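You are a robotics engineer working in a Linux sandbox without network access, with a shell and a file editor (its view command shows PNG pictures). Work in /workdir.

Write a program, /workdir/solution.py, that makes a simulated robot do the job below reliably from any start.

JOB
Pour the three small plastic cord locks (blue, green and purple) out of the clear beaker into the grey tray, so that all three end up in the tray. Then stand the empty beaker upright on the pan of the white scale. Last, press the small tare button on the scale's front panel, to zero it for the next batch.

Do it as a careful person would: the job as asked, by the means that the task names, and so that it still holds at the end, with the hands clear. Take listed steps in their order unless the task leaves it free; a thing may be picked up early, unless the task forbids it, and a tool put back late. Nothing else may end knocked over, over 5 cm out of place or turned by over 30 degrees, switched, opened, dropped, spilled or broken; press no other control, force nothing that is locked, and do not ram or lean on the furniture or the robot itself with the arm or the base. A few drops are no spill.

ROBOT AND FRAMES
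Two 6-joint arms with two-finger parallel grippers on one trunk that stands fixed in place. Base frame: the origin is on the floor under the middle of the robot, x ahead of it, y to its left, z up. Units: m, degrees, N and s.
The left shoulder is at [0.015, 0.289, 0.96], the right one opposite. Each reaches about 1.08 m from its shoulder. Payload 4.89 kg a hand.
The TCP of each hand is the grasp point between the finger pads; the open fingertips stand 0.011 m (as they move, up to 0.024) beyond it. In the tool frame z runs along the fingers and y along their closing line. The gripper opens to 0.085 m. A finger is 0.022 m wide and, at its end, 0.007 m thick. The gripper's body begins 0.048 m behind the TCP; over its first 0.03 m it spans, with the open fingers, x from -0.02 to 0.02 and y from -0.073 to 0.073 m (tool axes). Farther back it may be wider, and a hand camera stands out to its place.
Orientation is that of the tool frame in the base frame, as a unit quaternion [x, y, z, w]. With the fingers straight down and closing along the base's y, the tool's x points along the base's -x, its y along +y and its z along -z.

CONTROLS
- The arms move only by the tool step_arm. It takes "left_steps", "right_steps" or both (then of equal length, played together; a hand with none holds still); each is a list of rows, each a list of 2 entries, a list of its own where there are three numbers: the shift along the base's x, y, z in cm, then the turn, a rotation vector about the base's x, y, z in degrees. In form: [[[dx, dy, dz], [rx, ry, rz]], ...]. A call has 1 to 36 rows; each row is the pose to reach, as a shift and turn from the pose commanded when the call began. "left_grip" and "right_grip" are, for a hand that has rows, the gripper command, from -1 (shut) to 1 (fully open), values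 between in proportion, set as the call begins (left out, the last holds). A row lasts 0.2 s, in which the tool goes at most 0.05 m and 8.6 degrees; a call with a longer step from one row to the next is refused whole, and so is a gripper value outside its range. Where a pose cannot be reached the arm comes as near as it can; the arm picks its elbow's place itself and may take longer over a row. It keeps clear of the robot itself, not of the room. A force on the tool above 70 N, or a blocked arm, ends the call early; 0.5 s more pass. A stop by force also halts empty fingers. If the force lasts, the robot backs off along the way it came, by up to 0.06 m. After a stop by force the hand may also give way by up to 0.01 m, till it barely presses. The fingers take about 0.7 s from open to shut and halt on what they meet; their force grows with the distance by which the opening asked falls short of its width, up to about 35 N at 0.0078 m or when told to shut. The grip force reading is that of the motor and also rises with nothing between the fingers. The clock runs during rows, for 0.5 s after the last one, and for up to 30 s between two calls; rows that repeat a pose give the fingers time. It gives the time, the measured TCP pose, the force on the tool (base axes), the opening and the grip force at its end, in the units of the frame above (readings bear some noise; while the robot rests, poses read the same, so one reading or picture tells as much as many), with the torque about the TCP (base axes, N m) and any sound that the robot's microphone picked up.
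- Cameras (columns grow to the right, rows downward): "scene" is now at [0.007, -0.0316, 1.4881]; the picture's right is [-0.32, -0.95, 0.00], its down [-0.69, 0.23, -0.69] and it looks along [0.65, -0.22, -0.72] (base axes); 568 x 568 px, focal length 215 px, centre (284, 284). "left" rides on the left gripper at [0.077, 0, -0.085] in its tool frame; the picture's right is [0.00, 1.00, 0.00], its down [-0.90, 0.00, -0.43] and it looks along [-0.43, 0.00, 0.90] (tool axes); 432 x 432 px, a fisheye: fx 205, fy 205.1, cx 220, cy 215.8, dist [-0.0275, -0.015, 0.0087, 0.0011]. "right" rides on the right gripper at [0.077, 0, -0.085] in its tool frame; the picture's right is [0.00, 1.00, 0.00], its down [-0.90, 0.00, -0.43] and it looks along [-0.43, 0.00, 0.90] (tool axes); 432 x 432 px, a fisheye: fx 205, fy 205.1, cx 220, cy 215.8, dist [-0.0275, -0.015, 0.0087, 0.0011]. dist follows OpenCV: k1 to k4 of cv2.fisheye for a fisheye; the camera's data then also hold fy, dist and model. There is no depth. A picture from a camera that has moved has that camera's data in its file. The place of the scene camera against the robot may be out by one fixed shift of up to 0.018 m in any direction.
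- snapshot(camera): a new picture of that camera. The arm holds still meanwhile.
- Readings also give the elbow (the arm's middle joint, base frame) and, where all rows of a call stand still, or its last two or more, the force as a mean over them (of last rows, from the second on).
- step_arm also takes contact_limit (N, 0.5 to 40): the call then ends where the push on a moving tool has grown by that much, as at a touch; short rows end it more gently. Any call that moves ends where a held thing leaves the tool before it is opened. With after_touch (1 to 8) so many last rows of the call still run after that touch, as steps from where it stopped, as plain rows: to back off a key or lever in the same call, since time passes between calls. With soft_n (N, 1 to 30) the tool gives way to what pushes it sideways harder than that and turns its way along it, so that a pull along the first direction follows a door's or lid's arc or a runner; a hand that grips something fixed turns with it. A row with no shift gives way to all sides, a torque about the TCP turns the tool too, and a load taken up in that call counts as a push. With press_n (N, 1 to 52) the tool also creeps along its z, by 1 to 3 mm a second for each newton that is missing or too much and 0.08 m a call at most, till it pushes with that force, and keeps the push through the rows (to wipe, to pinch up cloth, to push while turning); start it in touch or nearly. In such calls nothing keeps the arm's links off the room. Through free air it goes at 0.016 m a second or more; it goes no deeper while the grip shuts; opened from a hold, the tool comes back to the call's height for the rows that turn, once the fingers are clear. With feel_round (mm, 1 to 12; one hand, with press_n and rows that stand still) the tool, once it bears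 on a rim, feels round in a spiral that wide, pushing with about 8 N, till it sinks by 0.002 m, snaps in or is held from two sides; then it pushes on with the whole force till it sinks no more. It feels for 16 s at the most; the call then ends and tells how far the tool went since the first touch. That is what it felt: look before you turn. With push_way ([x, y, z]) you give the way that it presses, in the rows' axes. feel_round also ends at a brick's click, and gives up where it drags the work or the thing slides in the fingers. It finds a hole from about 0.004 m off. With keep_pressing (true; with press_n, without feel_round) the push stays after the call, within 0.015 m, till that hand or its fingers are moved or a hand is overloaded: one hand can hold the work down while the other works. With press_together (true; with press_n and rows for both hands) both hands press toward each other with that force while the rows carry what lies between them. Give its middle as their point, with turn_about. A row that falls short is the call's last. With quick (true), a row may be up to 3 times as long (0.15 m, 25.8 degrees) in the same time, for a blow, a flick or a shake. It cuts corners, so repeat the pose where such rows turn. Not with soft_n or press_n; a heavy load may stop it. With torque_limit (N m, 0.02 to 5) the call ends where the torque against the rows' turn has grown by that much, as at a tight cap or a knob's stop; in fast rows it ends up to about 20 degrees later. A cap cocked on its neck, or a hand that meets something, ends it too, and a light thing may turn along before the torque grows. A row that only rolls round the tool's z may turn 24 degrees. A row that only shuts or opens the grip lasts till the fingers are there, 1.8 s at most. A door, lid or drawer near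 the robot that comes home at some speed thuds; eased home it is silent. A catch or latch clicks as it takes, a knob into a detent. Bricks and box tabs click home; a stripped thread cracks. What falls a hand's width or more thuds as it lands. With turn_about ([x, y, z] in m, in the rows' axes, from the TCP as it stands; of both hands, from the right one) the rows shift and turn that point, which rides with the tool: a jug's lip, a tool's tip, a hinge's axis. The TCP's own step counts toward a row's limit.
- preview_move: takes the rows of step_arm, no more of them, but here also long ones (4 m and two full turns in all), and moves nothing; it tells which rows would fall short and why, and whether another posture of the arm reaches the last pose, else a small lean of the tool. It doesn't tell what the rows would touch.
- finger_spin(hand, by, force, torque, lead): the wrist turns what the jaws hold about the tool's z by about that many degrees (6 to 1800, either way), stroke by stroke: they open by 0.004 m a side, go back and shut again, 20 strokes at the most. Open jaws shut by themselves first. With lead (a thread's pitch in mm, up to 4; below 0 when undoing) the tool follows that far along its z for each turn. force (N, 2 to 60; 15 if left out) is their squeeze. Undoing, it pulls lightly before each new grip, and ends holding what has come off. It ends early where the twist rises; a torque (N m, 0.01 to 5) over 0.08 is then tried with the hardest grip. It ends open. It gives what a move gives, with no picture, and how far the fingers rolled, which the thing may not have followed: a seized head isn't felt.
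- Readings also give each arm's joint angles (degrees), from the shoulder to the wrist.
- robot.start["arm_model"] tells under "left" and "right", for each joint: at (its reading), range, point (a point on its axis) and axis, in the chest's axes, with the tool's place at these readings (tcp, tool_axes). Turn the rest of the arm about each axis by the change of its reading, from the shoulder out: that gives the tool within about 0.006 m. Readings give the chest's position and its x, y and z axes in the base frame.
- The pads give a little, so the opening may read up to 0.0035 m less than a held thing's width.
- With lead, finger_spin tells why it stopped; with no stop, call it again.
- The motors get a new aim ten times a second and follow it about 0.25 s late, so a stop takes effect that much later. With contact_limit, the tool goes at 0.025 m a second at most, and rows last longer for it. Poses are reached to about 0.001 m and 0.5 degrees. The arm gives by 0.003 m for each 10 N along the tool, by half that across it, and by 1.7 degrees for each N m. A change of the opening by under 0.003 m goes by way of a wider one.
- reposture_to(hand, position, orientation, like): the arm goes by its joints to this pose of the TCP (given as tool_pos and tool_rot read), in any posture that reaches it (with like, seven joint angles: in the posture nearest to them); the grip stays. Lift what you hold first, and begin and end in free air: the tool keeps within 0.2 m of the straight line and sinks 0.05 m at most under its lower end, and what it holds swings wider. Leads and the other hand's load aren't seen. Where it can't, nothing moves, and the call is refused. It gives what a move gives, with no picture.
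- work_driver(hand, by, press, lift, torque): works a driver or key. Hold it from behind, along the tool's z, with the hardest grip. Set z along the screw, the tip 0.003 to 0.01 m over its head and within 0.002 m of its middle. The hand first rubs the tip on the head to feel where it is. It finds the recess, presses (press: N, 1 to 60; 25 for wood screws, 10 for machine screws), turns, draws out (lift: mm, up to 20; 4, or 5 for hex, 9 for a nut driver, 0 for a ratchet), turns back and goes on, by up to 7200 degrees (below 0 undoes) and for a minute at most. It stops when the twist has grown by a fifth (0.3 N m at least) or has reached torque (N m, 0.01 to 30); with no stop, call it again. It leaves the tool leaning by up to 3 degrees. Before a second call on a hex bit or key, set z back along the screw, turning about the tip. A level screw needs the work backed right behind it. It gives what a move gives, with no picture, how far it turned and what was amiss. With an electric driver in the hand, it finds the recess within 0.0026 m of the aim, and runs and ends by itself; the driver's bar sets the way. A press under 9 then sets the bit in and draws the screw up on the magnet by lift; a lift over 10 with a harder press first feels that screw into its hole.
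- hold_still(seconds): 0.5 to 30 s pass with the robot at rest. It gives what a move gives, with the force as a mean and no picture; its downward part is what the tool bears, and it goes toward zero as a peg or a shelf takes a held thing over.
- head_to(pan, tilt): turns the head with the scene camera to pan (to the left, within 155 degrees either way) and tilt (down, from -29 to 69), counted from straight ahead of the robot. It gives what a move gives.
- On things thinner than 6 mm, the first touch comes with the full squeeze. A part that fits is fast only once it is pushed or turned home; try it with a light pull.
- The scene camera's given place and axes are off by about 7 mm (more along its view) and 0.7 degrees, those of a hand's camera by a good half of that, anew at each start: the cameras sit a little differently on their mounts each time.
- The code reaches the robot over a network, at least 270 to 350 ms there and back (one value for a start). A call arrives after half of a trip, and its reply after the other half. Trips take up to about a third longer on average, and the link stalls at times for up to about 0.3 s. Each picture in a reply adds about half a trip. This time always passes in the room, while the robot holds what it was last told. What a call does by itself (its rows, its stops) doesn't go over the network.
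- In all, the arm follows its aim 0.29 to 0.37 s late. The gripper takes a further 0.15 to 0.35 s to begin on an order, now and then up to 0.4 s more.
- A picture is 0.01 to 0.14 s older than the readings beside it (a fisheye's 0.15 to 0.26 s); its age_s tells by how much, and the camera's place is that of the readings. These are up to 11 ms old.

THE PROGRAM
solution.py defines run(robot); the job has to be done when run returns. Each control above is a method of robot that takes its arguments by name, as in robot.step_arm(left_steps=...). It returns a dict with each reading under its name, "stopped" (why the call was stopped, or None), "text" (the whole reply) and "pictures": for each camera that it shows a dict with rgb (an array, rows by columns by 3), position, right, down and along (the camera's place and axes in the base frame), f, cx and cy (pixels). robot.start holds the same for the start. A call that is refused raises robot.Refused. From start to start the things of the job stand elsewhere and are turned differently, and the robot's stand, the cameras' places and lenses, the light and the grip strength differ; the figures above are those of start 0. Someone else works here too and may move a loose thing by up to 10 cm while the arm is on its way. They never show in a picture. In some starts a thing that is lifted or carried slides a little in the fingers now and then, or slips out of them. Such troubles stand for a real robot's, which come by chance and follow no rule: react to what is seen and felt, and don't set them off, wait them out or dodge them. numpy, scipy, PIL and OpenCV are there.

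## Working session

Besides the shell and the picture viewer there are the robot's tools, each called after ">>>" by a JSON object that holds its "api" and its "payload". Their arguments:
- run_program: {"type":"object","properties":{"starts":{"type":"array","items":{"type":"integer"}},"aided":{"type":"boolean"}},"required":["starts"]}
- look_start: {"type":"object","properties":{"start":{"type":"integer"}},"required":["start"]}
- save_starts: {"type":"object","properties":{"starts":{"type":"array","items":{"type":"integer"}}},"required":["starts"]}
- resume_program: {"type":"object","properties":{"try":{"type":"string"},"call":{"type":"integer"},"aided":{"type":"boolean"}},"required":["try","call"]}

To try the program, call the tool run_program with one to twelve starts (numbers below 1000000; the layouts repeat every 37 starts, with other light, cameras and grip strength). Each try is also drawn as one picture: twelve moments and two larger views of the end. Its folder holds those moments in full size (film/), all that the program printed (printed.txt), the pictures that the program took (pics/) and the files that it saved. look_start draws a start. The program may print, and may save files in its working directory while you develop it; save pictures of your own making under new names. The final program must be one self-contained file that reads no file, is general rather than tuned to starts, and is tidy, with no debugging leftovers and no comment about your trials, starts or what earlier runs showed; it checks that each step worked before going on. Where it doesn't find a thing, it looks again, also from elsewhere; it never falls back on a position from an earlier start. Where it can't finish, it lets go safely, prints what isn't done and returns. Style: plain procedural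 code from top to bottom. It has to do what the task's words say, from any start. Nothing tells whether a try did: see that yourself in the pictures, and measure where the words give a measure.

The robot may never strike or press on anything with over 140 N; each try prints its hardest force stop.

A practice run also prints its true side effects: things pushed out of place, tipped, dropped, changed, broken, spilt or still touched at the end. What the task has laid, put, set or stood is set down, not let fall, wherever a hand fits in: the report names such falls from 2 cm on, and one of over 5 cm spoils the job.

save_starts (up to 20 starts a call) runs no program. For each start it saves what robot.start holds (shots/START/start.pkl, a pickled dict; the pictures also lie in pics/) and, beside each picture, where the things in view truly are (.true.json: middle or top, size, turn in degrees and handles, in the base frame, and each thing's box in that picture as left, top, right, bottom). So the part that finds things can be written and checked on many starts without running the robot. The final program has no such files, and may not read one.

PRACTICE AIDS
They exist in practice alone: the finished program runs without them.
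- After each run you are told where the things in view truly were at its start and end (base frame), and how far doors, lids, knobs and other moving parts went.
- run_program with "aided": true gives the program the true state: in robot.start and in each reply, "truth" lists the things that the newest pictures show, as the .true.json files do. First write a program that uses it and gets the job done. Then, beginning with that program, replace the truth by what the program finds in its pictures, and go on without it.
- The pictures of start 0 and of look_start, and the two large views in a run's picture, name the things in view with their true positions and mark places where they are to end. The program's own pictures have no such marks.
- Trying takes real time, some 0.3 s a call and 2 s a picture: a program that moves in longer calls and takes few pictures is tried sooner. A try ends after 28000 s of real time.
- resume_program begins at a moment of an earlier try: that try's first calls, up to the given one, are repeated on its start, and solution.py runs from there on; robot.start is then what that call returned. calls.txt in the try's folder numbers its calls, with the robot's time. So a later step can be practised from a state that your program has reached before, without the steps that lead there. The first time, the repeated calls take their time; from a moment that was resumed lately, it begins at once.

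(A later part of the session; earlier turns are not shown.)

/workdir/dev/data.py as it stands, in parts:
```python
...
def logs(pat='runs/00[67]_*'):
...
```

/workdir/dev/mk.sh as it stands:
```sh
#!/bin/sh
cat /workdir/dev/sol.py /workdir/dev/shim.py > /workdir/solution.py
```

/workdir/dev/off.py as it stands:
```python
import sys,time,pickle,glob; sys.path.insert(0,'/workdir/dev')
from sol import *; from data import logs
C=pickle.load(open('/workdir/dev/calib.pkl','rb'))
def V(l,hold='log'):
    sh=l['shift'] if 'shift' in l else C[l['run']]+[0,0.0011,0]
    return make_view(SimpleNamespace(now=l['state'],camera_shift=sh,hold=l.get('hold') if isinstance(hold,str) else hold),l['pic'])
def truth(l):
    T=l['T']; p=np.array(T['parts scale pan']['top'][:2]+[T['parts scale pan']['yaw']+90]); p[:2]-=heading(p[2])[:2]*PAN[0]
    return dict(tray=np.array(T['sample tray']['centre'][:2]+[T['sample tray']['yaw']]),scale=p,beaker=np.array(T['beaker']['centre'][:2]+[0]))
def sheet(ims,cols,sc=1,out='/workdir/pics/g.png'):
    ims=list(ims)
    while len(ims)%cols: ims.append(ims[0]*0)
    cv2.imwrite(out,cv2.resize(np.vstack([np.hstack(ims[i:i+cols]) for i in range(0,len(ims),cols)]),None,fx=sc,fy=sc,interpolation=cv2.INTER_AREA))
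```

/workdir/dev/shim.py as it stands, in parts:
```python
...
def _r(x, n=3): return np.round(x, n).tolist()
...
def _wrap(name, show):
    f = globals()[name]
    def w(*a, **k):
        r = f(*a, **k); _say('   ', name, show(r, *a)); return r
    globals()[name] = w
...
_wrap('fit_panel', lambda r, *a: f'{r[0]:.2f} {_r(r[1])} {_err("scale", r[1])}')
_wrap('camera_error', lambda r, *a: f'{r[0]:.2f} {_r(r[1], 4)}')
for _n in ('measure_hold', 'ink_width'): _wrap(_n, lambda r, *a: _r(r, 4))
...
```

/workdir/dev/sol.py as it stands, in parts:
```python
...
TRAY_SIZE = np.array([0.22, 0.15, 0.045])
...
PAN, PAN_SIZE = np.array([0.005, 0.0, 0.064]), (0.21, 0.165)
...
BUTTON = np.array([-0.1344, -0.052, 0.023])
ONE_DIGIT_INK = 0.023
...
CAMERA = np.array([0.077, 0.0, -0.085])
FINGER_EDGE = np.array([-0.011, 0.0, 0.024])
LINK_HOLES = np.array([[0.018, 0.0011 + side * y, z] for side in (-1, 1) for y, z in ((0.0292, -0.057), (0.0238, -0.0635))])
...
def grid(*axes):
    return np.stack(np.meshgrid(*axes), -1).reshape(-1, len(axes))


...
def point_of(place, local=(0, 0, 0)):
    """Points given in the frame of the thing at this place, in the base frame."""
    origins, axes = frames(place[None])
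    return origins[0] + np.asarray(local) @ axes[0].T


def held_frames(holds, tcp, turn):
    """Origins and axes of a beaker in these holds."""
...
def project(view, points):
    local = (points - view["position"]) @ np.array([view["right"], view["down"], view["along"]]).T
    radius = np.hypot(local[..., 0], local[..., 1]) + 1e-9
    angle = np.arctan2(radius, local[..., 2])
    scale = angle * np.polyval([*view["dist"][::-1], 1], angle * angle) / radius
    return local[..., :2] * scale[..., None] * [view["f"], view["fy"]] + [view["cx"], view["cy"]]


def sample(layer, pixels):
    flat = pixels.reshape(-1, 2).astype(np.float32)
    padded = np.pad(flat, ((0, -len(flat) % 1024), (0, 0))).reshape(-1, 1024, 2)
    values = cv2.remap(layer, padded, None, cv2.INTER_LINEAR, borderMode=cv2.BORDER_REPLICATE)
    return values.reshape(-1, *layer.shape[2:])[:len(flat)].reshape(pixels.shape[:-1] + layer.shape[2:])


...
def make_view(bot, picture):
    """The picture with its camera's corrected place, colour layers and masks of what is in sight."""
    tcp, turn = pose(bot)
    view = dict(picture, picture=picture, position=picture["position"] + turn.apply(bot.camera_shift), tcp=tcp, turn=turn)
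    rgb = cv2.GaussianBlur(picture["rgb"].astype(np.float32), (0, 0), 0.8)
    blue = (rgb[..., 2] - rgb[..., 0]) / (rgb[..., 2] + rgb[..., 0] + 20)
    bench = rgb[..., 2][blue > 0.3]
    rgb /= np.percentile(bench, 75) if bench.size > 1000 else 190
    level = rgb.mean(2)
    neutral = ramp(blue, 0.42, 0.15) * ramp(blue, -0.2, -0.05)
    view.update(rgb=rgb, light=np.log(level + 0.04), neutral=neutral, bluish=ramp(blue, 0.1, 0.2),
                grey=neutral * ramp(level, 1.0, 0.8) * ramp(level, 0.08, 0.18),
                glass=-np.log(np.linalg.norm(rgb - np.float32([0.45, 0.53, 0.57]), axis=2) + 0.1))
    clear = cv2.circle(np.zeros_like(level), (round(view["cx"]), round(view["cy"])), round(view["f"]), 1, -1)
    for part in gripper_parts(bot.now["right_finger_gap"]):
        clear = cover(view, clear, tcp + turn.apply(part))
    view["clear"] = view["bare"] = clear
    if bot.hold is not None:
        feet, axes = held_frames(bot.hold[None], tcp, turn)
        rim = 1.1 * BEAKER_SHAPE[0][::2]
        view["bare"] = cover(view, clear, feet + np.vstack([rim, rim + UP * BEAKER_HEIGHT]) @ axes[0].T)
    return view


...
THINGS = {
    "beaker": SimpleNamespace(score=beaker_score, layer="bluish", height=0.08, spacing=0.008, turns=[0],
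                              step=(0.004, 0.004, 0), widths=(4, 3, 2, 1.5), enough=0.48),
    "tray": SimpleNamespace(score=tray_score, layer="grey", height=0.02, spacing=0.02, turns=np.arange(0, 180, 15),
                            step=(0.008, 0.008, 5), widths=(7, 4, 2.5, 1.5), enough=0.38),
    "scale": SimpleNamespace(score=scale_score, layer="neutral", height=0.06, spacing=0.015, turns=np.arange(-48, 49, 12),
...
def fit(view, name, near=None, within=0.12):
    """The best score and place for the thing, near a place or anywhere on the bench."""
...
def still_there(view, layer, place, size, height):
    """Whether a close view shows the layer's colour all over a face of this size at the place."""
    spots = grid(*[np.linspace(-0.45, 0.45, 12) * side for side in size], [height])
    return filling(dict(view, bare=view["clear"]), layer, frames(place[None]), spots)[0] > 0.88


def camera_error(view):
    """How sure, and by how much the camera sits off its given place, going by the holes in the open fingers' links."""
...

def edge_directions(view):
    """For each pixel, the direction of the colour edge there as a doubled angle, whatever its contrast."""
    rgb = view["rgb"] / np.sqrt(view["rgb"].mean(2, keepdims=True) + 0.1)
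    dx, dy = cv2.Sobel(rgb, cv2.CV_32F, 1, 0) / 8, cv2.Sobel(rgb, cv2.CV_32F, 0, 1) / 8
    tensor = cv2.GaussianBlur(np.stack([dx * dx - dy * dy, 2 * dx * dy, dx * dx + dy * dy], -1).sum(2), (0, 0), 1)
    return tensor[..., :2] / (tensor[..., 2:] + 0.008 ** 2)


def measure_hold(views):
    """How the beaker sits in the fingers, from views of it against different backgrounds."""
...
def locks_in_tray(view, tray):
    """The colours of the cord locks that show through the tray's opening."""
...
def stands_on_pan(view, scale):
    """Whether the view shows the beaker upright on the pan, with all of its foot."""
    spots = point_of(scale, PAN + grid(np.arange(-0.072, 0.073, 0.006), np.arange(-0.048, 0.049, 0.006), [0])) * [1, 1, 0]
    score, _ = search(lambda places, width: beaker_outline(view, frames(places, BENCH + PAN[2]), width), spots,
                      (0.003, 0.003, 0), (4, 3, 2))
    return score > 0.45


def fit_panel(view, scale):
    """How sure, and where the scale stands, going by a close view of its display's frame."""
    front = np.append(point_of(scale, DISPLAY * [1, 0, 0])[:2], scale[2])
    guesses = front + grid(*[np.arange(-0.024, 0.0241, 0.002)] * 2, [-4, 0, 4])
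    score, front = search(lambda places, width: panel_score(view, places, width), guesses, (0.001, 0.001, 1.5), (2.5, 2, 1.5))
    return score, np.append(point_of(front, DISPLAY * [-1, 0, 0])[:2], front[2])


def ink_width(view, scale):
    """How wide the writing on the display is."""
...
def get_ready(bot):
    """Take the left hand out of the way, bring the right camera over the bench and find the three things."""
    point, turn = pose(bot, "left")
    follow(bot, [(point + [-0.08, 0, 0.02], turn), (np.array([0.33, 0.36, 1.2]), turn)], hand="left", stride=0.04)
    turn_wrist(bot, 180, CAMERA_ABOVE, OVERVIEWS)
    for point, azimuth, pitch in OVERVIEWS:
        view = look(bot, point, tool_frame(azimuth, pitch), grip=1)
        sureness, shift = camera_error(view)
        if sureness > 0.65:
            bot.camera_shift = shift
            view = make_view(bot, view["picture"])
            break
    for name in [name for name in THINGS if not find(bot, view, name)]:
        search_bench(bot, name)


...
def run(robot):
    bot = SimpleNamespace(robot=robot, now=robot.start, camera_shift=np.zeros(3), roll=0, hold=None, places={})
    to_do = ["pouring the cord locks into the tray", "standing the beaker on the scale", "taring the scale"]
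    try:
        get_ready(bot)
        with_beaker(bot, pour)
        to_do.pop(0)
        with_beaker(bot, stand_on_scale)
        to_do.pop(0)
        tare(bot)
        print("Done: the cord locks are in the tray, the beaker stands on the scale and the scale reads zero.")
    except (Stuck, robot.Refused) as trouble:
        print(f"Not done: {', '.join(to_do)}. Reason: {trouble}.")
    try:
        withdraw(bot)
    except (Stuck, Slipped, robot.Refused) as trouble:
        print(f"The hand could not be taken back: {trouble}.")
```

View /workdir/pics/g.png

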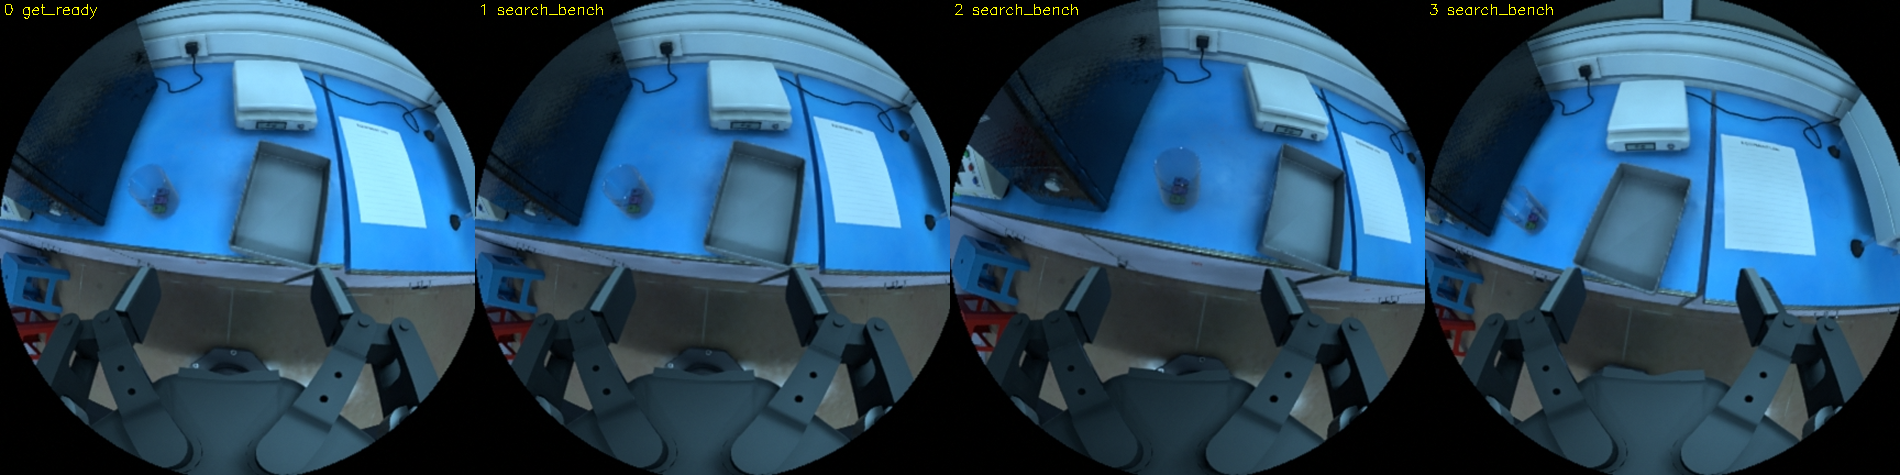

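>>> {"api": "save_starts", "payload": {"starts": [200,201,202,203,204,205,206,207,208,209,210,211,212,213,214,215,216,217,218,219]}}

```text
shots/200: start.pkl, pics/000_scene.true.json, pics/000_right.true.json, pics/000_left.true.json
shots/201: start.pkl, pics/000_scene.true.json, pics/000_right.true.json, pics/000_left.true.json
shots/202: start.pkl, pics/000_scene.true.json, pics/000_right.true.json, pics/000_left.true.json
shots/203: start.pkl, pics/000_scene.true.json, pics/000_right.true.json, pics/000_left.true.json
shots/204: start.pkl, pics/000_scene.true.json, pics/000_right.true.json, pics/000_left.true.json
shots/205: start.pkl, pics/000_scene.true.json, pics/000_right.true.json, pics/000_left.true.json
shots/206: start.pkl, pics/000_scene.true.json, pics/000_right.true.json, pics/000_left.true.json
shots/207: start.pkl, pics/000_scene.true.json, pics/000_right.true.json, pics/000_left.true.json
shots/208: start.pkl, pics/000_scene.true.json, pics/000_right.true.json, pics/000_left.true.json
shots/209: start.pkl, pics/000_scene.true.json, pics/000_right.true.json, pics/000_left.true.json
shots/210: start.pkl, pics/000_scene.true.json, pics/000_right.true.json, pics/000_left.true.json
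shots/211: start.pkl, pics/000_scene.true.json, pics/000_right.true.json, pics/000_left.true.json
shots/212: start.pkl, pics/000_scene.true.json, pics/000_right.true.json, pics/000_left.true.json
shots/213: start.pkl, pics/000_scene.true.json, pics/000_right.true.json, pics/000_left.true.json
shots/214: start.pkl, pics/000_scene.true.json, pics/000_right.true.json, pics/000_left.true.json
shots/215: start.pkl, pics/000_scene.true.json, pics/000_right.true.json, pics/000_left.true.json
shots/216: start.pkl, pics/000_scene.true.json, pics/000_right.true.json, pics/000_left.true.json
shots/217: start.pkl, pics/000_scene.true.json, pics/000_right.true.json, pics/000_left.true.json
shots/218: start.pkl, pics/000_scene.true.json, pics/000_right.true.json, pics/000_left.true.json
shots/219: start.pkl, pics/000_scene.true.json, pics/000_right.true.json, pics/000_left.true.json
```

```bash
cd /workdir && ls shots | tr '\n' ' '; ls shots/200 shots/200/pics; python - <<'E'
import json,glob
print(open(glob.glob('/workdir/shots/200/pics/*right.true.json')[0]).read()[:900])
E
```

```text
0 1 10 11 12 13 14 15 16 17 18 19 2 20 200 201 202 203 204 205 206 207 208 209 21 210 211 212 213 214 215 216 217 218 219 22 23 24 25 26 27 28 29 3 30 31 32 33 34 35 36 4 5 6 7 8 9 shots/200:
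pics
start.pkl

shots/200/pics:
000_left.json
000_left.png
000_left.true.json
000_right.json
000_right.png
000_right.true.json
000_scene.json
000_scene.png
000_scene.true.json
{"time_s": 0.0, "things": [{"name": "beaker", "centre": [0.58, 0.149, 0.845], "size": [0.07, 0.07, 0.09], "yaw": -90.0, "tilt": 0, "foot_top_z": [0.8, 0.89], "box": [339, 173, 380, 214]}, {"name": "sample tray", "centre": [0.582, -0.071, 0.823], "size": [0.22, 0.15, 0.045], "yaw": -34.0, "tilt": 0, "foot_top_z": [0.8, 0.846], "box": [220, 125, 331, 244]}, {"name": "cord lock", "centre": [0.562, 0.15, 0.809], "size": [0.028, 0.017, 0.011], "yaw": -92.0, "tilt": 0, "foot_top_z": [0.804, 0.815], "box": [348, 178, 358, 186]}, {"name": "cord lock", "centre": [0.58, 0.15, 0.809], "size": [0.028, 0.017, 0.011], "yaw": -90.0, "tilt": 0, "foot_top_z": [0.804, 0.815], "box": [347, 185, 357, 192]}, {"name": "cord lock", "centre": [0.598, 0.15, 0.809], "size": [0.028, 0.017, 0.011], "yaw": -88.0, "tilt": 0, "foot_top_z": [0.804, 0.815], "box": [346, 192, 355, 199]}, {"name": "parts scale pan", "top"
```

>>> {"api": "save_starts", "payload": {"starts": [220,221,222,223,224,225,226,227,228,229,230,231,232,233,234,235,236,237,238,239]}}

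```text
shots/220: start.pkl, pics/000_scene.true.json, pics/000_right.true.json, pics/000_left.true.json
shots/221: start.pkl, pics/000_scene.true.json, pics/000_right.true.json, pics/000_left.true.json
shots/222: start.pkl, pics/000_scene.true.json, pics/000_right.true.json, pics/000_left.true.json
shots/223: start.pkl, pics/000_scene.true.json, pics/000_right.true.json, pics/000_left.true.json
shots/224: start.pkl, pics/000_scene.true.json, pics/000_right.true.json, pics/000_left.true.json
shots/225: start.pkl, pics/000_scene.true.json, pics/000_right.true.json, pics/000_left.true.json
shots/226: start.pkl, pics/000_scene.true.json, pics/000_right.true.json, pics/000_left.true.json
shots/227: start.pkl, pics/000_scene.true.json, pics/000_right.true.json, pics/000_left.true.json
shots/228: start.pkl, pics/000_scene.true.json, pics/000_right.true.json, pics/000_left.true.json
shots/229: start.pkl, pics/000_scene.true.json, pics/000_right.true.json, pics/000_left.true.json
shots/230: start.pkl, pics/000_scene.true.json, pics/000_right.true.json, pics/000_left.true.json
shots/231: start.pkl, pics/000_scene.true.json, pics/000_right.true.json, pics/000_left.true.json
shots/232: start.pkl, pics/000_scene.true.json, pics/000_right.true.json, pics/000_left.true.json
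shots/233: start.pkl, pics/000_scene.true.json, pics/000_right.true.json, pics/000_left.true.json
shots/234: start.pkl, pics/000_scene.true.json, pics/000_right.true.json, pics/000_left.true.json
shots/235: start.pkl, pics/000_scene.true.json, pics/000_right.true.json, pics/000_left.true.json
shots/236: start.pkl, pics/000_scene.true.json, pics/000_right.true.json, pics/000_left.true.json
shots/237: start.pkl, pics/000_scene.true.json, pics/000_right.true.json, pics/000_left.true.json
shots/238: start.pkl, pics/000_scene.true.json, pics/000_right.true.json, pics/000_left.true.json
shots/239: start.pkl, pics/000_scene.true.json, pics/000_right.true.json, pics/000_left.true.json
```

>>> {"api": "save_starts", "payload": {"starts": [240,241,242,243,244,245,246,247,248,249,250,251,252,253,254,255,256,257,258,259]}}

```text
shots/240: start.pkl, pics/000_scene.true.json, pics/000_right.true.json, pics/000_left.true.json
shots/241: start.pkl, pics/000_scene.true.json, pics/000_right.true.json, pics/000_left.true.json
shots/242: start.pkl, pics/000_scene.true.json, pics/000_right.true.json, pics/000_left.true.json
shots/243: start.pkl, pics/000_scene.true.json, pics/000_right.true.json, pics/000_left.true.json
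shots/244: start.pkl, pics/000_scene.true.json, pics/000_right.true.json, pics/000_left.true.json
shots/245: start.pkl, pics/000_scene.true.json, pics/000_right.true.json, pics/000_left.true.json
shots/246: start.pkl, pics/000_scene.true.json, pics/000_right.true.json, pics/000_left.true.json
shots/247: start.pkl, pics/000_scene.true.json, pics/000_right.true.json, pics/000_left.true.json
shots/248: start.pkl, pics/000_scene.true.json, pics/000_right.true.json, pics/000_left.true.json
shots/249: start.pkl, pics/000_scene.true.json, pics/000_right.true.json, pics/000_left.true.json
shots/250: start.pkl, pics/000_scene.true.json, pics/000_right.true.json, pics/000_left.true.json
shots/251: start.pkl, pics/000_scene.true.json, pics/000_right.true.json, pics/000_left.true.json
shots/252: start.pkl, pics/000_scene.true.json, pics/000_right.true.json, pics/000_left.true.json
shots/253: start.pkl, pics/000_scene.true.json, pics/000_right.true.json, pics/000_left.true.json
shots/254: start.pkl, pics/000_scene.true.json, pics/000_right.true.json, pics/000_left.true.json
shots/255: start.pkl, pics/000_scene.true.json, pics/000_right.true.json, pics/000_left.true.json
shots/256: start.pkl, pics/000_scene.true.json, pics/000_right.true.json, pics/000_left.true.json
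shots/257: start.pkl, pics/000_scene.true.json, pics/000_right.true.json, pics/000_left.true.json
shots/258: start.pkl, pics/000_scene.true.json, pics/000_right.true.json, pics/000_left.true.json
shots/259: start.pkl, pics/000_scene.true.json, pics/000_right.true.json, pics/000_left.true.json
```

>>> {"api": "save_starts", "payload": {"starts": [260,261,262,263,264,265,266,267,268,269,270,271,272,273,274,275,276,277,278,108]}}

```text
shots/260: start.pkl, pics/000_scene.true.json, pics/000_right.true.json, pics/000_left.true.json
shots/261: start.pkl, pics/000_scene.true.json, pics/000_right.true.json, pics/000_left.true.json
shots/262: start.pkl, pics/000_scene.true.json, pics/000_right.true.json, pics/000_left.true.json
shots/263: start.pkl, pics/000_scene.true.json, pics/000_right.true.json, pics/000_left.true.json
shots/264: start.pkl, pics/000_scene.true.json, pics/000_right.true.json, pics/000_left.true.json
shots/265: start.pkl, pics/000_scene.true.json, pics/000_right.true.json, pics/000_left.true.json
shots/266: start.pkl, pics/000_scene.true.json, pics/000_right.true.json, pics/000_left.true.json
shots/267: start.pkl, pics/000_scene.true.json, pics/000_right.true.json, pics/000_left.true.json
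shots/268: start.pkl, pics/000_scene.true.json, pics/000_right.true.json, pics/000_left.true.json
shots/269: start.pkl, pics/000_scene.true.json, pics/000_right.true.json, pics/000_left.true.json
shots/270: start.pkl, pics/000_scene.true.json, pics/000_right.true.json, pics/000_left.true.json
shots/271: start.pkl, pics/000_scene.true.json, pics/000_right.true.json, pics/000_left.true.json
shots/272: start.pkl, pics/000_scene.true.json, pics/000_right.true.json, pics/000_left.true.json
shots/273: start.pkl, pics/000_scene.true.json, pics/000_right.true.json, pics/000_left.true.json
shots/274: start.pkl, pics/000_scene.true.json, pics/000_right.true.json, pics/000_left.true.json
shots/275: start.pkl, pics/000_scene.true.json, pics/000_right.true.json, pics/000_left.true.json
shots/276: start.pkl, pics/000_scene.true.json, pics/000_right.true.json, pics/000_left.true.json
shots/277: start.pkl, pics/000_scene.true.json, pics/000_right.true.json, pics/000_left.true.json
shots/278: start.pkl, pics/000_scene.true.json, pics/000_right.true.json, pics/000_left.true.json
shots/108: start.pkl, pics/000_scene.true.json, pics/000_right.true.json, pics/000_left.true.json
```

```bash
cd /workdir && cat > dev/t19.py <<'E'
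import sys; sys.path.insert(0,'/workdir/dev')
from off import *
import os
rows=[]; ims={}
for s in sorted(os.listdir('/workdir/shots'),key=int):
    S=pickle.load(open(f'/workdir/shots/{s}/start.pkl','rb'))
    rgb=S['pictures']['right']['rgb'].astype(np.float32)
    g=np.median(rgb[355:400,195:245].reshape(-1,3),0)
    blue=(rgb[...,2]-rgb[...,0])/(rgb[...,2]+rgb[...,0]+20)
    m=(blue>0.3)&(rgb[...,2]>90)
    b=np.median(rgb[m],0) if m.sum()>500 else np.zeros(3)
    rows.append((int(s),*g,*b,np.log(g[2]/g[0]),np.log(g[1]**2/g[0]/g[2])/2,m.sum())); ims[int(s)]=S['pictures']['right']['rgb']
R=np.array(rows); np.set_printoptions(linewidth=200,suppress=True,precision=2)
o=np.argsort(R[:,7]); print(R[o][[*range(8),*range(-8,0)]])
print(np.percentile(R,[0,5,25,50,75,95,100],axis=0))
o2=np.argsort(R[:,8]); o3=np.argsort(R[:,6])
sel=[*o[:4],*o[-4:],*o2[:2],*o2[-2:],*o3[:3],*o3[-3:]]
out=[]
for i in sel:
    im=ims[int(R[i,0])][...,::-1].copy(); cv2.putText(im,str(int(R[i,0])),(3,24),0,1,(0,255,255),2); out.append(im)
sheet(out,6,0.7)
E
python dev/t19.py
```

```text
[[  248.      29.      26.      23.      58.     135.     178.      -0.23     0.01 24261.  ]
 [    3.      32.      28.      26.      60.     134.     179.      -0.21    -0.03 21363.  ]
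 [  202.      24.      23.      20.      50.     124.     162.      -0.18     0.05 25930.  ]
 [  203.      31.      30.      26.      56.     137.     176.      -0.18     0.06 28295.  ]
 [  242.      29.      27.      25.      63.     149.     199.      -0.15     0.   25105.  ]
 [   34.      31.      28.      27.      59.     140.     192.      -0.14    -0.03 32125.  ]
 [   20.      40.      39.      35.      73.     176.     228.      -0.13     0.04 29200.  ]
 [  256.      24.      23.      21.      55.     133.     176.      -0.13     0.02 21627.  ]
 [  225.      24.      27.      28.      51.     139.     195.       0.15     0.04 22342.  ]
 [  215.      28.      31.      33.      51.     137.     198.       0.16     0.02 28046.  ]
 [  261.      28.      31.      33.      55.     140.     198.       0.16     0.02 22430.  ]
 [  217.      21.      25.      25.      53.     146.     207.       0.17     0.09 33119.  ]
 [  265.      30.      32.      36.      61.     155.     227.       0.18    -0.03 33596.  ]
 [    2.      28.      30.      34.      62.     155.     230.       0.19    -0.03 30123.  ]
 [   23.      26.      29.      32.      51.     130.     190.       0.21     0.01 21676.  ]
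 [  108.      21.      32.      39.      45.     148.     238.       0.62     0.11 29143.  ]]
[[    0.      17.      17.      17.      43.     110.     150.      -0.23    -0.05 17996.  ]
 [    5.8     21.      22.      21.      47.8    124.     168.4     -0.13    -0.03 20149.4 ]
 [   29.      25.      26.      25.      53.     133.     181.      -0.07     0.   23825.  ]
 [  220.      29.      29.      29.      58.     141.     195.       0.       0.01 26573.  ]
 [  249.      33.      34.      34.      62.     153.     210.       0.04     0.02 29200.  ]
 [  272.2     39.2     39.      39.      70.2    169.2    234.2      0.16     0.04 33584.8 ]
 [  278.      45.      44.      46.      80.     185.     252.       0.62     0.11 36350.  ]]
```

View /workdir/pics/g.png

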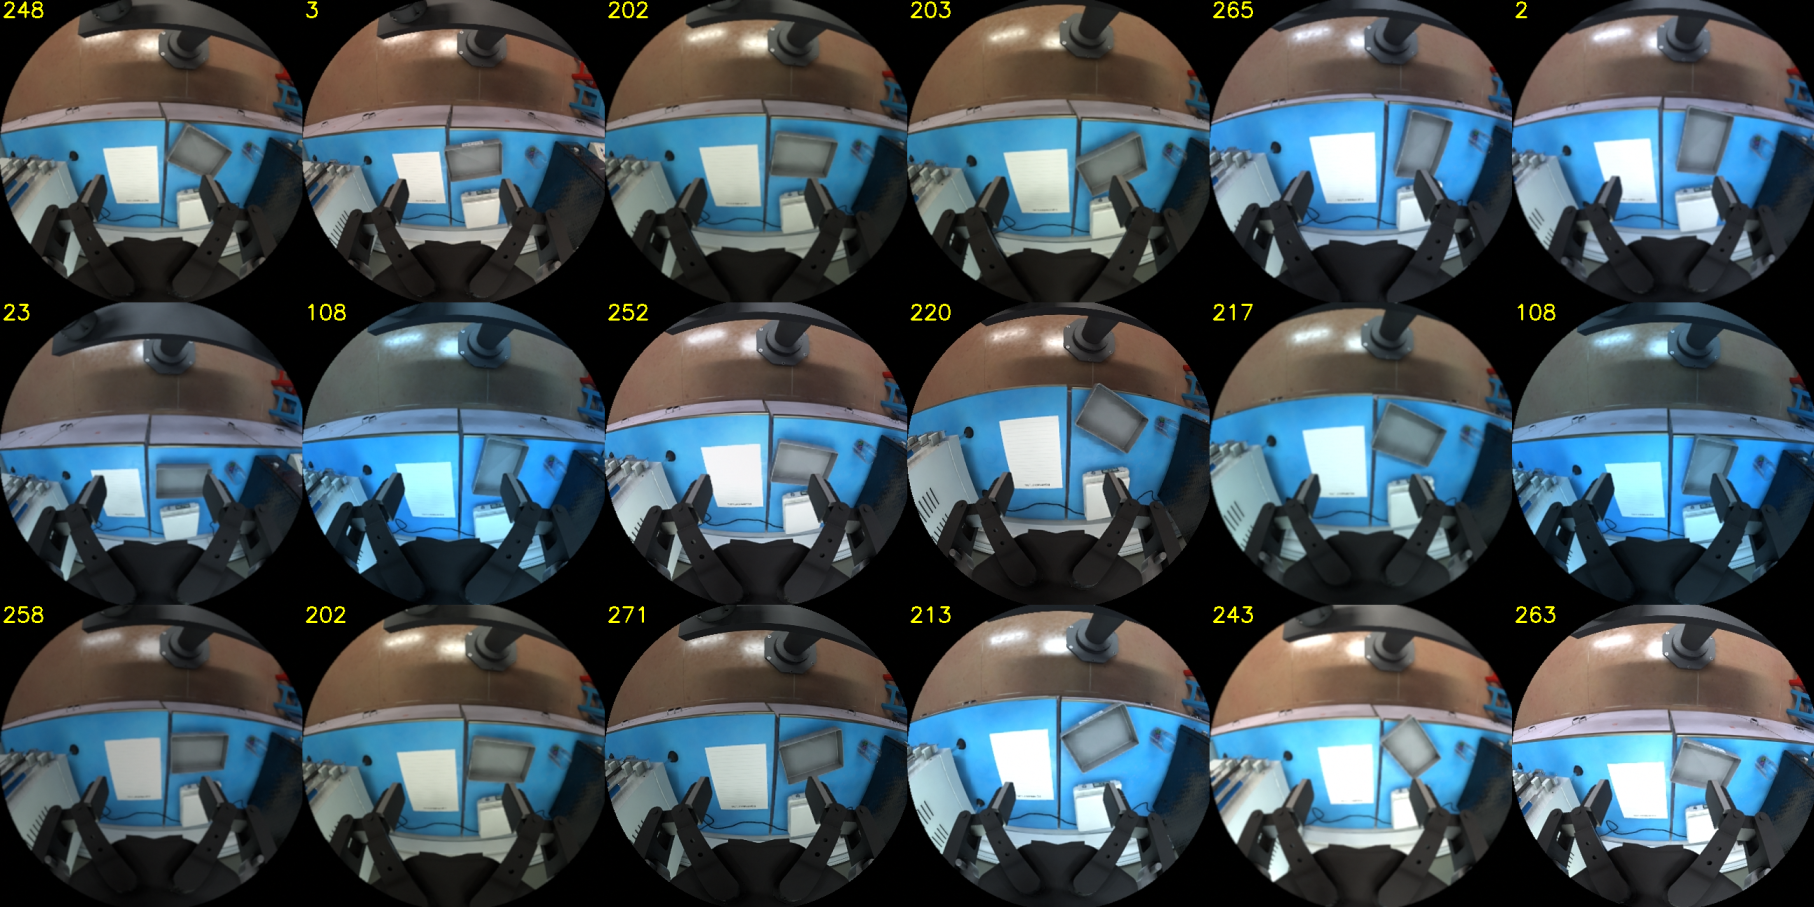

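```bash
cd /workdir && cat > dev/t20.py <<'E'
import sys; sys.path.insert(0,'/workdir/dev')
from off import *
import os
np.set_printoptions(linewidth=200,suppress=True,precision=2)
out=[]
for cam in ('right','left','scene'):
  rows=[]; ims={}
  for s in sorted(os.listdir('/workdir/shots'),key=int):
    S=pickle.load(open(f'/workdir/shots/{s}/start.pkl','rb'))
    rgb=S['pictures'][cam]['rgb'].astype(np.float32)
    g=rgb[355:400,195:245].reshape(-1,3).mean(0) if cam!='scene' else rgb[rgb.mean(2)>np.percentile(rgb.mean(2),90)].mean(0)
    gr=rgb.mean(2); lap=np.abs(cv2.Laplacian(gr,cv2.CV_32F))
    noise=np.median(lap[gr>40]); sharp=np.percentile(lap,99)/np.percentile(np.abs(cv2.Laplacian(cv2.GaussianBlur(gr,(0,0),2),cv2.CV_32F)),99)
    rows.append((int(s),np.log(g[2]/g[0]),np.log(g[1]**2/g[0]/g[2])/2,np.percentile(gr,75),noise,sharp,(rgb.max(2)>252).mean()*100)); ims[int(s)]=S['pictures'][cam]['rgb']
  R=np.array(rows); print(cam)
  for k,n in enumerate(['b/r','g','level','noise','sharp','sat'],1):
    o=np.argsort(R[:,k]); print(' ',n,[(int(R[i,0]),round(R[i,k],2)) for i in o[:3]],round(np.median(R[:,k]),2),[(int(R[i,0]),round(R[i,k],2)) for i in o[-3:]])
    if cam!='scene' and n!='g':
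      for i in (o[0],o[-1]):
        if n=='sat' and i==o[0] or n=='noise' and i==o[0] or n=='sharp' and i==o[-1] or n=='level' and i==o[-1]: continue
        im=ims[int(R[i,0])][...,::-1].copy(); cv2.putText(im,f'{int(R[i,0])} {n}',(3,24),0,1,(0,255,255),2); out.append(im)
sheet(out,6,0.7)
E
python dev/t20.py | sed -e 's/np.float64//g'
```

```text
right
  b/r [(3, (-0.22)), (248, (-0.22)), (34, (-0.15))] -0.01 [(2, (0.2)), (23, (0.21)), (108, (0.67))]
  g [(29, (-0.04)), (2, (-0.04)), (262, (-0.03))] 0.01 [(272, (0.06)), (245, (0.06)), (108, (0.12))]
  level [(258, (91.67)), (4, (98.0)), (271, (102.33))] 123.33 [(213, (156.33)), (243, (162.67)), (263, (164.67))]
  noise [(200, (2.67)), (258, (2.67)), (201, (2.67))] 3.0 [(19, (3.67)), (20, (3.67)), (272, (3.67))]
  sharp [(201, (3.54)), (243, (3.56)), (217, (3.58))] 7.08 [(230, (13.65)), (267, (14.47)), (36, (14.69))]
  sat [(4, (0.0)), (9, (0.0)), (10, (0.0))] 0.12 [(243, (10.43)), (213, (11.37)), (263, (11.7))]
left
  b/r [(203, (-0.22)), (267, (-0.15)), (218, (-0.14))] 0.03 [(262, (0.2)), (24, (0.21)), (27, (0.24))]
  g [(27, (-0.1)), (263, (-0.02)), (2, (-0.02))] 0.02 [(32, (0.05)), (277, (0.05)), (210, (0.05))]
  level [(108, (74.67)), (4, (86.0)), (259, (86.0))] 111.67 [(246, (137.33)), (219, (138.0)), (26, (159.0))]
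  noise [(30, (2.67)), (225, (2.67)), (259, (2.67))] 3.0 [(24, (3.67)), (216, (3.67)), (26, (4.0))]
  sharp [(206, (3.53)), (1, (3.89)), (238, (3.91))] 7.36 [(269, (14.54)), (20, (15.01)), (267, (15.2))]
  sat [(5, (0.0)), (4, (0.0)), (15, (0.0))] 0.3 [(246, (10.19)), (27, (10.87)), (26, (11.56))]
scene
  b/r [(36, (-0.08)), (255, (-0.05)), (249, (-0.05))] 0.07 [(27, (0.18)), (215, (0.18)), (5, (0.18))]
  g [(2, (0.01)), (10, (0.01)), (25, (0.01))] 0.04 [(272, (0.07)), (268, (0.07)), (15, (0.07))]
  level [(261, (109.67)), (23, (111.33)), (201, (113.33))] 141.67 [(1, (180.33)), (264, (183.33)), (10, (196.0))]
  noise [(261, (2.67)), (33, (2.67)), (108, (2.67))] 3.0 [(16, (3.33)), (19, (3.67)), (4, (3.67))]
  sharp [(12, (9.39)), (257, (9.48)), (2, (9.5))] 15.62 [(251, (24.68)), (202, (25.47)), (36, (25.63))]
  sat [(23, (0.0)), (35, (0.0)), (255, (0.0))] 0.66 [(219, (7.51)), (264, (8.03)), (10, (13.95))]
```

View /workdir/pics/g.png

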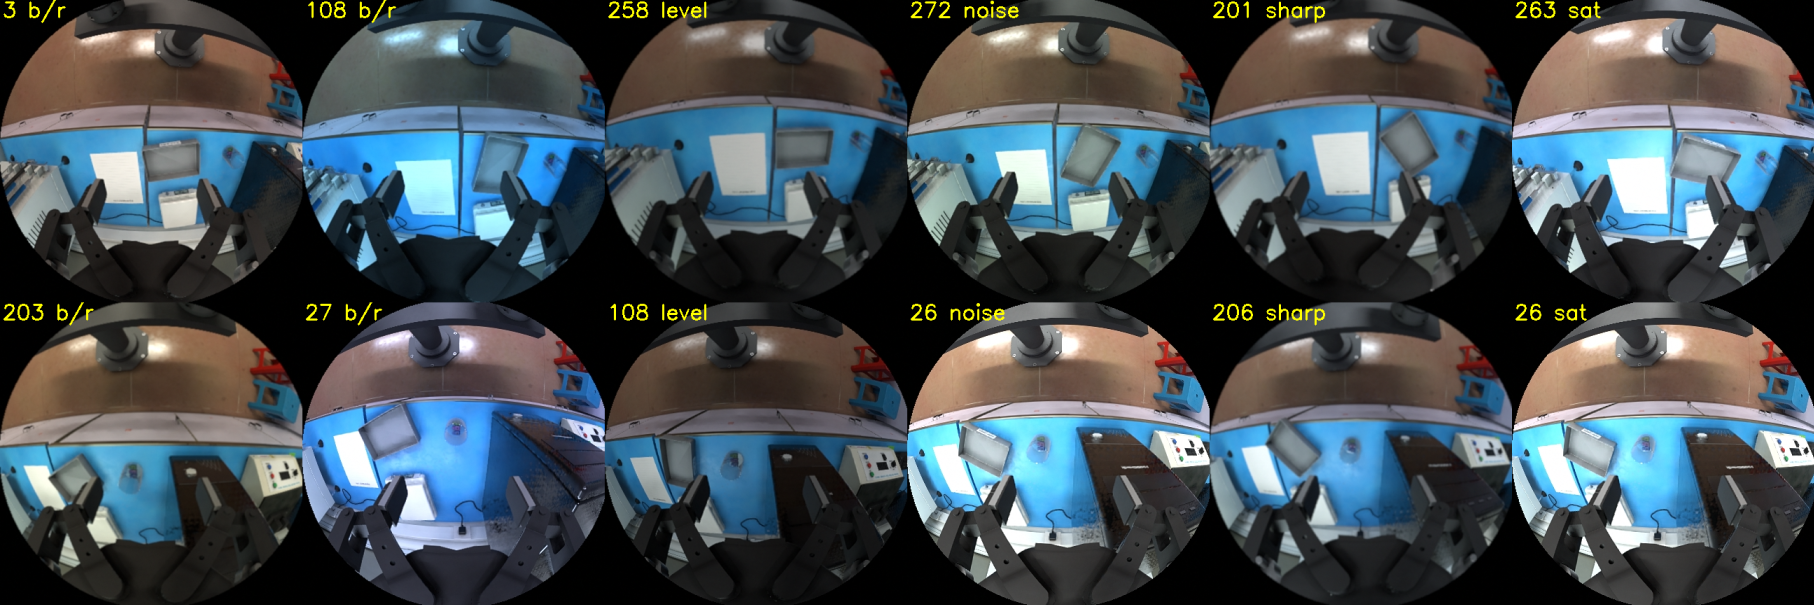

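```bash
cd /workdir && cat > dev/t21.py <<'E'
import sys; sys.path.insert(0,'/workdir/dev')
from off import *
np.set_printoptions(linewidth=200,suppress=True,precision=3)
def ch(g): return np.array([np.log(g[2]/g[0]),np.log(g[1]**2/g[0]/g[2])/2])
rows=[];per={}
for d in sorted(glob.glob('/workdir/runs/0[01][0189]_*')):
    L=logs(d[9:])
    if not L: continue
    l=L[0]; v=V(l); rgb=l['pic']['rgb'].astype(np.float32); T=truth(l)
    body=sample(rgb,project(v,v['tcp']+v['turn'].apply(grid([0.016],np.linspace(-0.012,0.012,9),np.linspace(-0.078,-0.066,9))))).mean(0)
    px=project(v,v['tcp']+v['turn'].apply(grid([0.016],[-0.012,0.012],[-0.078,-0.066])))
    allg=rgb[(v['clear']==0)&(rgb.mean(2)>15)&(rgb.mean(2)<110)]
    lg=np.log(allg+1); allg=np.exp(np.median(lg-lg.mean(1,keepdims=True),0))
    tray=sample(rgb,project(v,point_of(T['tray'],grid(np.linspace(-.04,.04,9),np.linspace(-.03,.03,9),[0.005])))).mean(0)
    rows.append([*ch(body),*ch(allg),*ch(tray),body.mean()])
    per[d]=[ch(sample(k['pic']['rgb'].astype(np.float32),project(v,v['tcp']+v['turn'].apply(grid([0.016],np.linspace(-0.012,0.012,9),np.linspace(-0.078,-0.066,9))))).mean(0))[0]-ch(body)[0] for k in L]
R=np.array(rows); print(px)
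print(R.mean(0),R.std(0)); print('tray-body',(R[:,4:6]-R[:,:2]).mean(0),(R[:,4:6]-R[:,:2]).std(0),'tray-all',(R[:,4:6]-R[:,2:4]).mean(0),(R[:,4:6]-R[:,2:4]).std(0))
print(R[np.argsort(R[:,0])][[0,1,2,-3,-2,-1]])
P=np.array([p for p in per.values() if len(p)==15]); print(P.mean(0)); print(P.std(0))
E
python dev/t21.py
```

```text
[[175.171 415.322]
 [178.91  380.527]
 [266.652 415.03 ]
 [262.715 380.31 ]]
[ 0.108  0.071  0.1    0.063  0.125  0.042 66.171] [0.102 0.02  0.103 0.02  0.096 0.019 9.564]
tray-body [ 0.017 -0.029] [0.028 0.006] tray-all [ 0.025 -0.02 ] [0.024 0.006]
[[-0.018  0.066 -0.024  0.058  0.017  0.041 56.25 ]
 [ 0.011  0.07   0.002  0.061  0.033  0.042 66.545]
 [ 0.022  0.053  0.021  0.048  0.068  0.031 68.799]
 [ 0.175  0.042  0.164  0.031  0.155  0.009 76.794]
 [ 0.195  0.082  0.192  0.072  0.231  0.053 63.032]
 [ 0.664  0.15   0.66   0.144  0.634  0.12  69.691]]
[ 0.    -0.007 -0.025 -0.016 -0.012  0.079  0.127  0.077  0.004 -0.013 -0.007 -0.009  0.076  0.294  0.285]
[0.    0.024 0.032 0.029 0.025 0.026 0.033 0.025 0.006 0.008 0.01  0.009 0.099 0.077 0.076]
```

```bash
cd /workdir && cat >> dev/t21.py <<'E'
import os
rows=[]
for d in sorted(glob.glob('/workdir/runs/0[01][0189]_*')):
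    s=d.split('start')[1]
    if not os.path.exists(f'/workdir/shots/{s}'): continue
    L=logs(d[9:]); l=L[0]; v=V(l); T=truth(l); rgb=l['pic']['rgb'].astype(np.float32)
    tray=sample(rgb,project(v,point_of(T['tray'],grid(np.linspace(-.04,.04,9),np.linspace(-.03,.03,9),[0.005])))).mean(0)
    S=pickle.load(open(f'/workdir/shots/{s}/start.pkl','rb'))
    g=S['pictures']['right']['rgb'][380:415,180:260].reshape(-1,3).mean(0)
    rows.append([*ch(g),*(ch(tray)-ch(g))])
R=np.array(rows); print(len(R),R.mean(0),R.std(0),R.min(0),R.max(0))
E
python dev/t21.py | tail -1
```

```text
28 [0.005 0.014 0.129 0.029] [0.17  0.029 0.076 0.012] [-0.216 -0.045 -0.058 -0.006] [0.692 0.126 0.249 0.054]
```

```bash
cd /workdir && python - <<'E'
p='dev/sol.py'; s=open(p).read()
def rep(a,b):
    global s
    assert s.count(a)==1,a
    s=s.replace(a,b)
rep('''    rgb = cv2.GaussianBlur(picture["rgb"].astype(np.float32), (0, 0), 0.8)
''','''    rgb = np.minimum(picture["rgb"] * bot.gains, 255 * bot.gains.min())
    rgb = cv2.GaussianBlur(rgb.astype(np.float32), (0, 0), 0.8)
''')
rep('''    """The picture with its camera's corrected place, colour layers and masks of what is in sight."""''','''    """The picture with its camera's corrected place, white-balanced colour layers and masks of what is in sight."""''')
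rep('''def edge_directions(view):''','''def colour_gains(view):
    """Factors for red, green and blue that undo the camera's colour cast, going by the grey of the gripper."""
    gripper = view["rgb"][(view["clear"] == 0) & (view["rgb"].min(2) > 0.05)]
    return GRIPPER_TINT / np.median(gripper / gripper.mean(1, keepdims=True), 0)


def edge_directions(view):''')
rep('''FINGER_EDGE =''','''GRIPPER_TINT = np.array([0.935, 1.04, 1.025])
FINGER_EDGE =''')
rep('''            bot.camera_shift = shift
            view = make_view(bot, view["picture"])
            break
''','''            bot.camera_shift = shift
            break
    bot.gains = colour_gains(view)
    view = make_view(bot, view["picture"])
''')
rep('''camera_shift=np.zeros(3), roll''','''camera_shift=np.zeros(3), gains=np.ones(3), roll''')
open(p,'w').write(s)
p='dev/shim.py'; s=open(p).read()
rep('''_wrap('camera_error',''','''_wrap('colour_gains', lambda r, *a: _r(r, 2))
_wrap('camera_error',''')
open(p,'w').write(s)
p='dev/off.py'; s=open(p).read()
rep('''    return make_view(SimpleNamespace(now=l['state'],camera_shift=sh,''','''    return make_view(SimpleNamespace(now=l['state'],gains=l.get('gains',np.ones(3)),camera_shift=sh,''')
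s+='''def run_views(d,tweak=None):
    L=logs(d)
    if tweak:
        for l in L: l['pic']=dict(l['pic'],rgb=tweak(l['pic']['rgb']))
    v=V(dict(L[0],shift=np.zeros(3))); sure,sh=camera_error(v); g=colour_gains(v)
    for l in L: l['gains']=g; l['shift']=sh
    return L,sure
'''
open(p,'w').write(s)
E
cat > dev/t22.py <<'E'
import sys; sys.path.insert(0,'/workdir/dev')
from off import *
import collections
np.set_printoptions(linewidth=200,suppress=True,precision=3)
rng=np.random.default_rng(0)
def tw(g,blur=0,noise=0,gamma=1):
    def f(im):
        x=im.astype(np.float32)
        if blur: x=cv2.GaussianBlur(x,(0,0),blur)
        x=255*(x/255)**gamma*np.float32(g)+rng.normal(0,1,x.shape)*noise*(im.max(2,keepdims=True)>3)
        return np.clip(x,0,255).astype(np.uint8)
    return f
TW=dict(none=None,blue=tw([.72,1.05,1.3]),warm=tw([1.3,1,.7]),green=tw([.88,1.15,.88]),mag=tw([1.12,.85,1.12]),dark=tw([.5]*3,noise=2),bright=tw([1.55]*3),blur=tw([1]*3,blur=1.5),noise=tw([1]*3,noise=8),glo=tw([1]*3,gamma=0.7),ghi=tw([1.15]*3,gamma=1.4))
def check(pat,name):
    R=collections.defaultdict(list)
    for d in sorted(glob.glob('/workdir/'+pat)):
        L,sure=run_views(d[9:],TW[name]); R['cam'].append((sure,0,d[14:])); panel=0
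        for l in L:
            v=V(l); T=truth(l); tag=l['tag']; who=f"{d[14:]}:{l['i']}"
            def f(n,near):
                s,p=fit(v,n,T[n] if near else None); R[tag+'/'+n].append((s,np.linalg.norm((p-T[n])[:2])*1e3,who))
            if tag=='get_ready':
                for n in THINGS: f(n,0)
            elif 'grasp_beaker' in tag: f('beaker',1)
            elif tag in('settle:pour','count_locks'): f('tray',1)
            elif tag=='settle:stand_on_scale': f('scale',1)
            elif tag=='tare': f('tray',1); f('scale',1)
            if tag=='count_locks': R['locks'].append((len(locks_in_tray(v,T['tray'])),0,who))
            if tag=='settle:pour' and not R.get('x'+d): R['nolocks'].append((-len(locks_in_tray(v,T['tray'])),0,who))
            if tag=='pour': R['still tray'].append((1.*still_there(v,'grey',T['tray'],TRAY_SIZE[:2],0.035),0,who))
            if tag=='stand_on_scale' and l['hold'] is None: R['stands'].append((1.*stands_on_pan(v,T['scale']),0,who))
            if tag=='stand_on_scale' and l['hold'] is not None and L[l['i']-1]['tag']==tag:
                R['still pan'].append((1.*still_there(v,'neutral',T['scale'],PAN_SIZE,PAN[2]),0,who))
            if tag in('pick_up','stand_on_scale') and l['hold'] is not None and L[l['i']-1]['tag']==tag:
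                h=measure_hold([V(L[l['i']-1]),v]); c=np.array(l['T']['beaker']['centre']); ft,ax=held_frames(h[None],v['tcp'],v['turn'])
                R['hold '+tag].append((-abs(np.degrees(np.arccos(ax[0][2,2]))-l['T']['beaker']['tilt']),np.linalg.norm(ft[0]+ax[0][:,2]*.045-c)*1e3,who))
            if tag=='read_panel':
                s,p=fit_panel(v,T['scale']+[.004,-.003,1]); R['panel'].append((s,np.linalg.norm((point_of(p,BUTTON)-point_of(T['scale'],BUTTON)))*1e3,who))
                w=ink_width(v,p); R['ink%d'%min(panel,1)].append(((w-ONE_DIGIT_INK)*1e3*(-1 if panel else 1),0,who)); panel+=1
    print('==',name)
    for k,r in R.items():
        a=min(r); b=max(r,key=lambda x:x[1]); print(f'  {k:30s} n{len(r)} min {a[0]:.2f} ({a[2]}) med {np.median([x[0] for x in r]):.2f}'+(f'  err max {b[1]:.1f} ({b[2]}) med {np.median([x[1] for x in r]):.1f}' if b[1] else ''))
if __name__=='__main__':
    for n in sys.argv[2:]: check(sys.argv[1],n)
E
time python dev/t22.py 'runs/01[01]_*' none
```

```text
== none
  cam                            n24 min 1.01 (010_start12) med 1.27
  get_ready/beaker               n24 min 0.73 (011_start103:0) med 0.84  err max 6.5 (010_start23:0) med 2.5
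  get_ready/tray                 n24 min 0.58 (011_start108:0) med 0.70  err max 6.1 (010_start13:0) med 2.1
  get_ready/scale                n24 min 0.47 (010_start13:0) med 0.53  err max 10.1 (010_start13:0) med 3.8
  settle:grasp_beaker/beaker     n26 min 0.69 (010_start32:1) med 0.74  err max 3.5 (011_start105:1) med 1.3
  grasp_beaker/beaker            n26 min 0.67 (010_start13:9) med 0.73  err max 2.5 (010_start32:2) med 1.1
  hold pick_up                   n24 min -13.04 (010_start13:7) med -1.77  err max 2.9 (011_start101:4) med 1.5
  settle:pour/tray               n23 min 0.51 (010_start23:5) med 0.61  err max 3.6 (010_start0:5) med 2.2
  nolocks                        n23 min 0.00 (010_start0:5) med 0.00
  still tray                     n23 min 1.00 (010_start0:6) med 1.00
  count_locks/tray               n23 min 0.48 (010_start23:7) med 0.60  err max 4.2 (011_start105:7) med 2.2
  locks                          n23 min 3.00 (010_start0:7) med 3.00
  settle:stand_on_scale/scale    n23 min 0.47 (010_start23:8) med 0.50  err max 5.8 (010_start35:8) med 2.2
  still pan                      n23 min 1.00 (010_start0:10) med 1.00
  hold stand_on_scale            n23 min -9.61 (011_start106:10) med -2.13  err max 5.7 (010_start32:10) med 2.6
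  stands                         n23 min 1.00 (010_start0:11) med 1.00
  tare/tray                      n23 min 0.58 (010_start31:12) med 0.73  err max 5.8 (011_start105:12) med 2.2
  tare/scale                     n23 min 0.47 (011_start105:12) med 0.53  err max 8.1 (011_start105:12) med 3.6
  panel                          n46 min 0.63 (010_start13:21) med 0.76  err max 3.2 (010_start35:14) med 1.5
  ink0                           n23 min 3.50 (010_start0:13) med 3.50
  ink1                           n23 min 3.50 (011_start112:14) med 4.00
real	0m59.754s
user	1m2.877s
sys	0m2.653s
```

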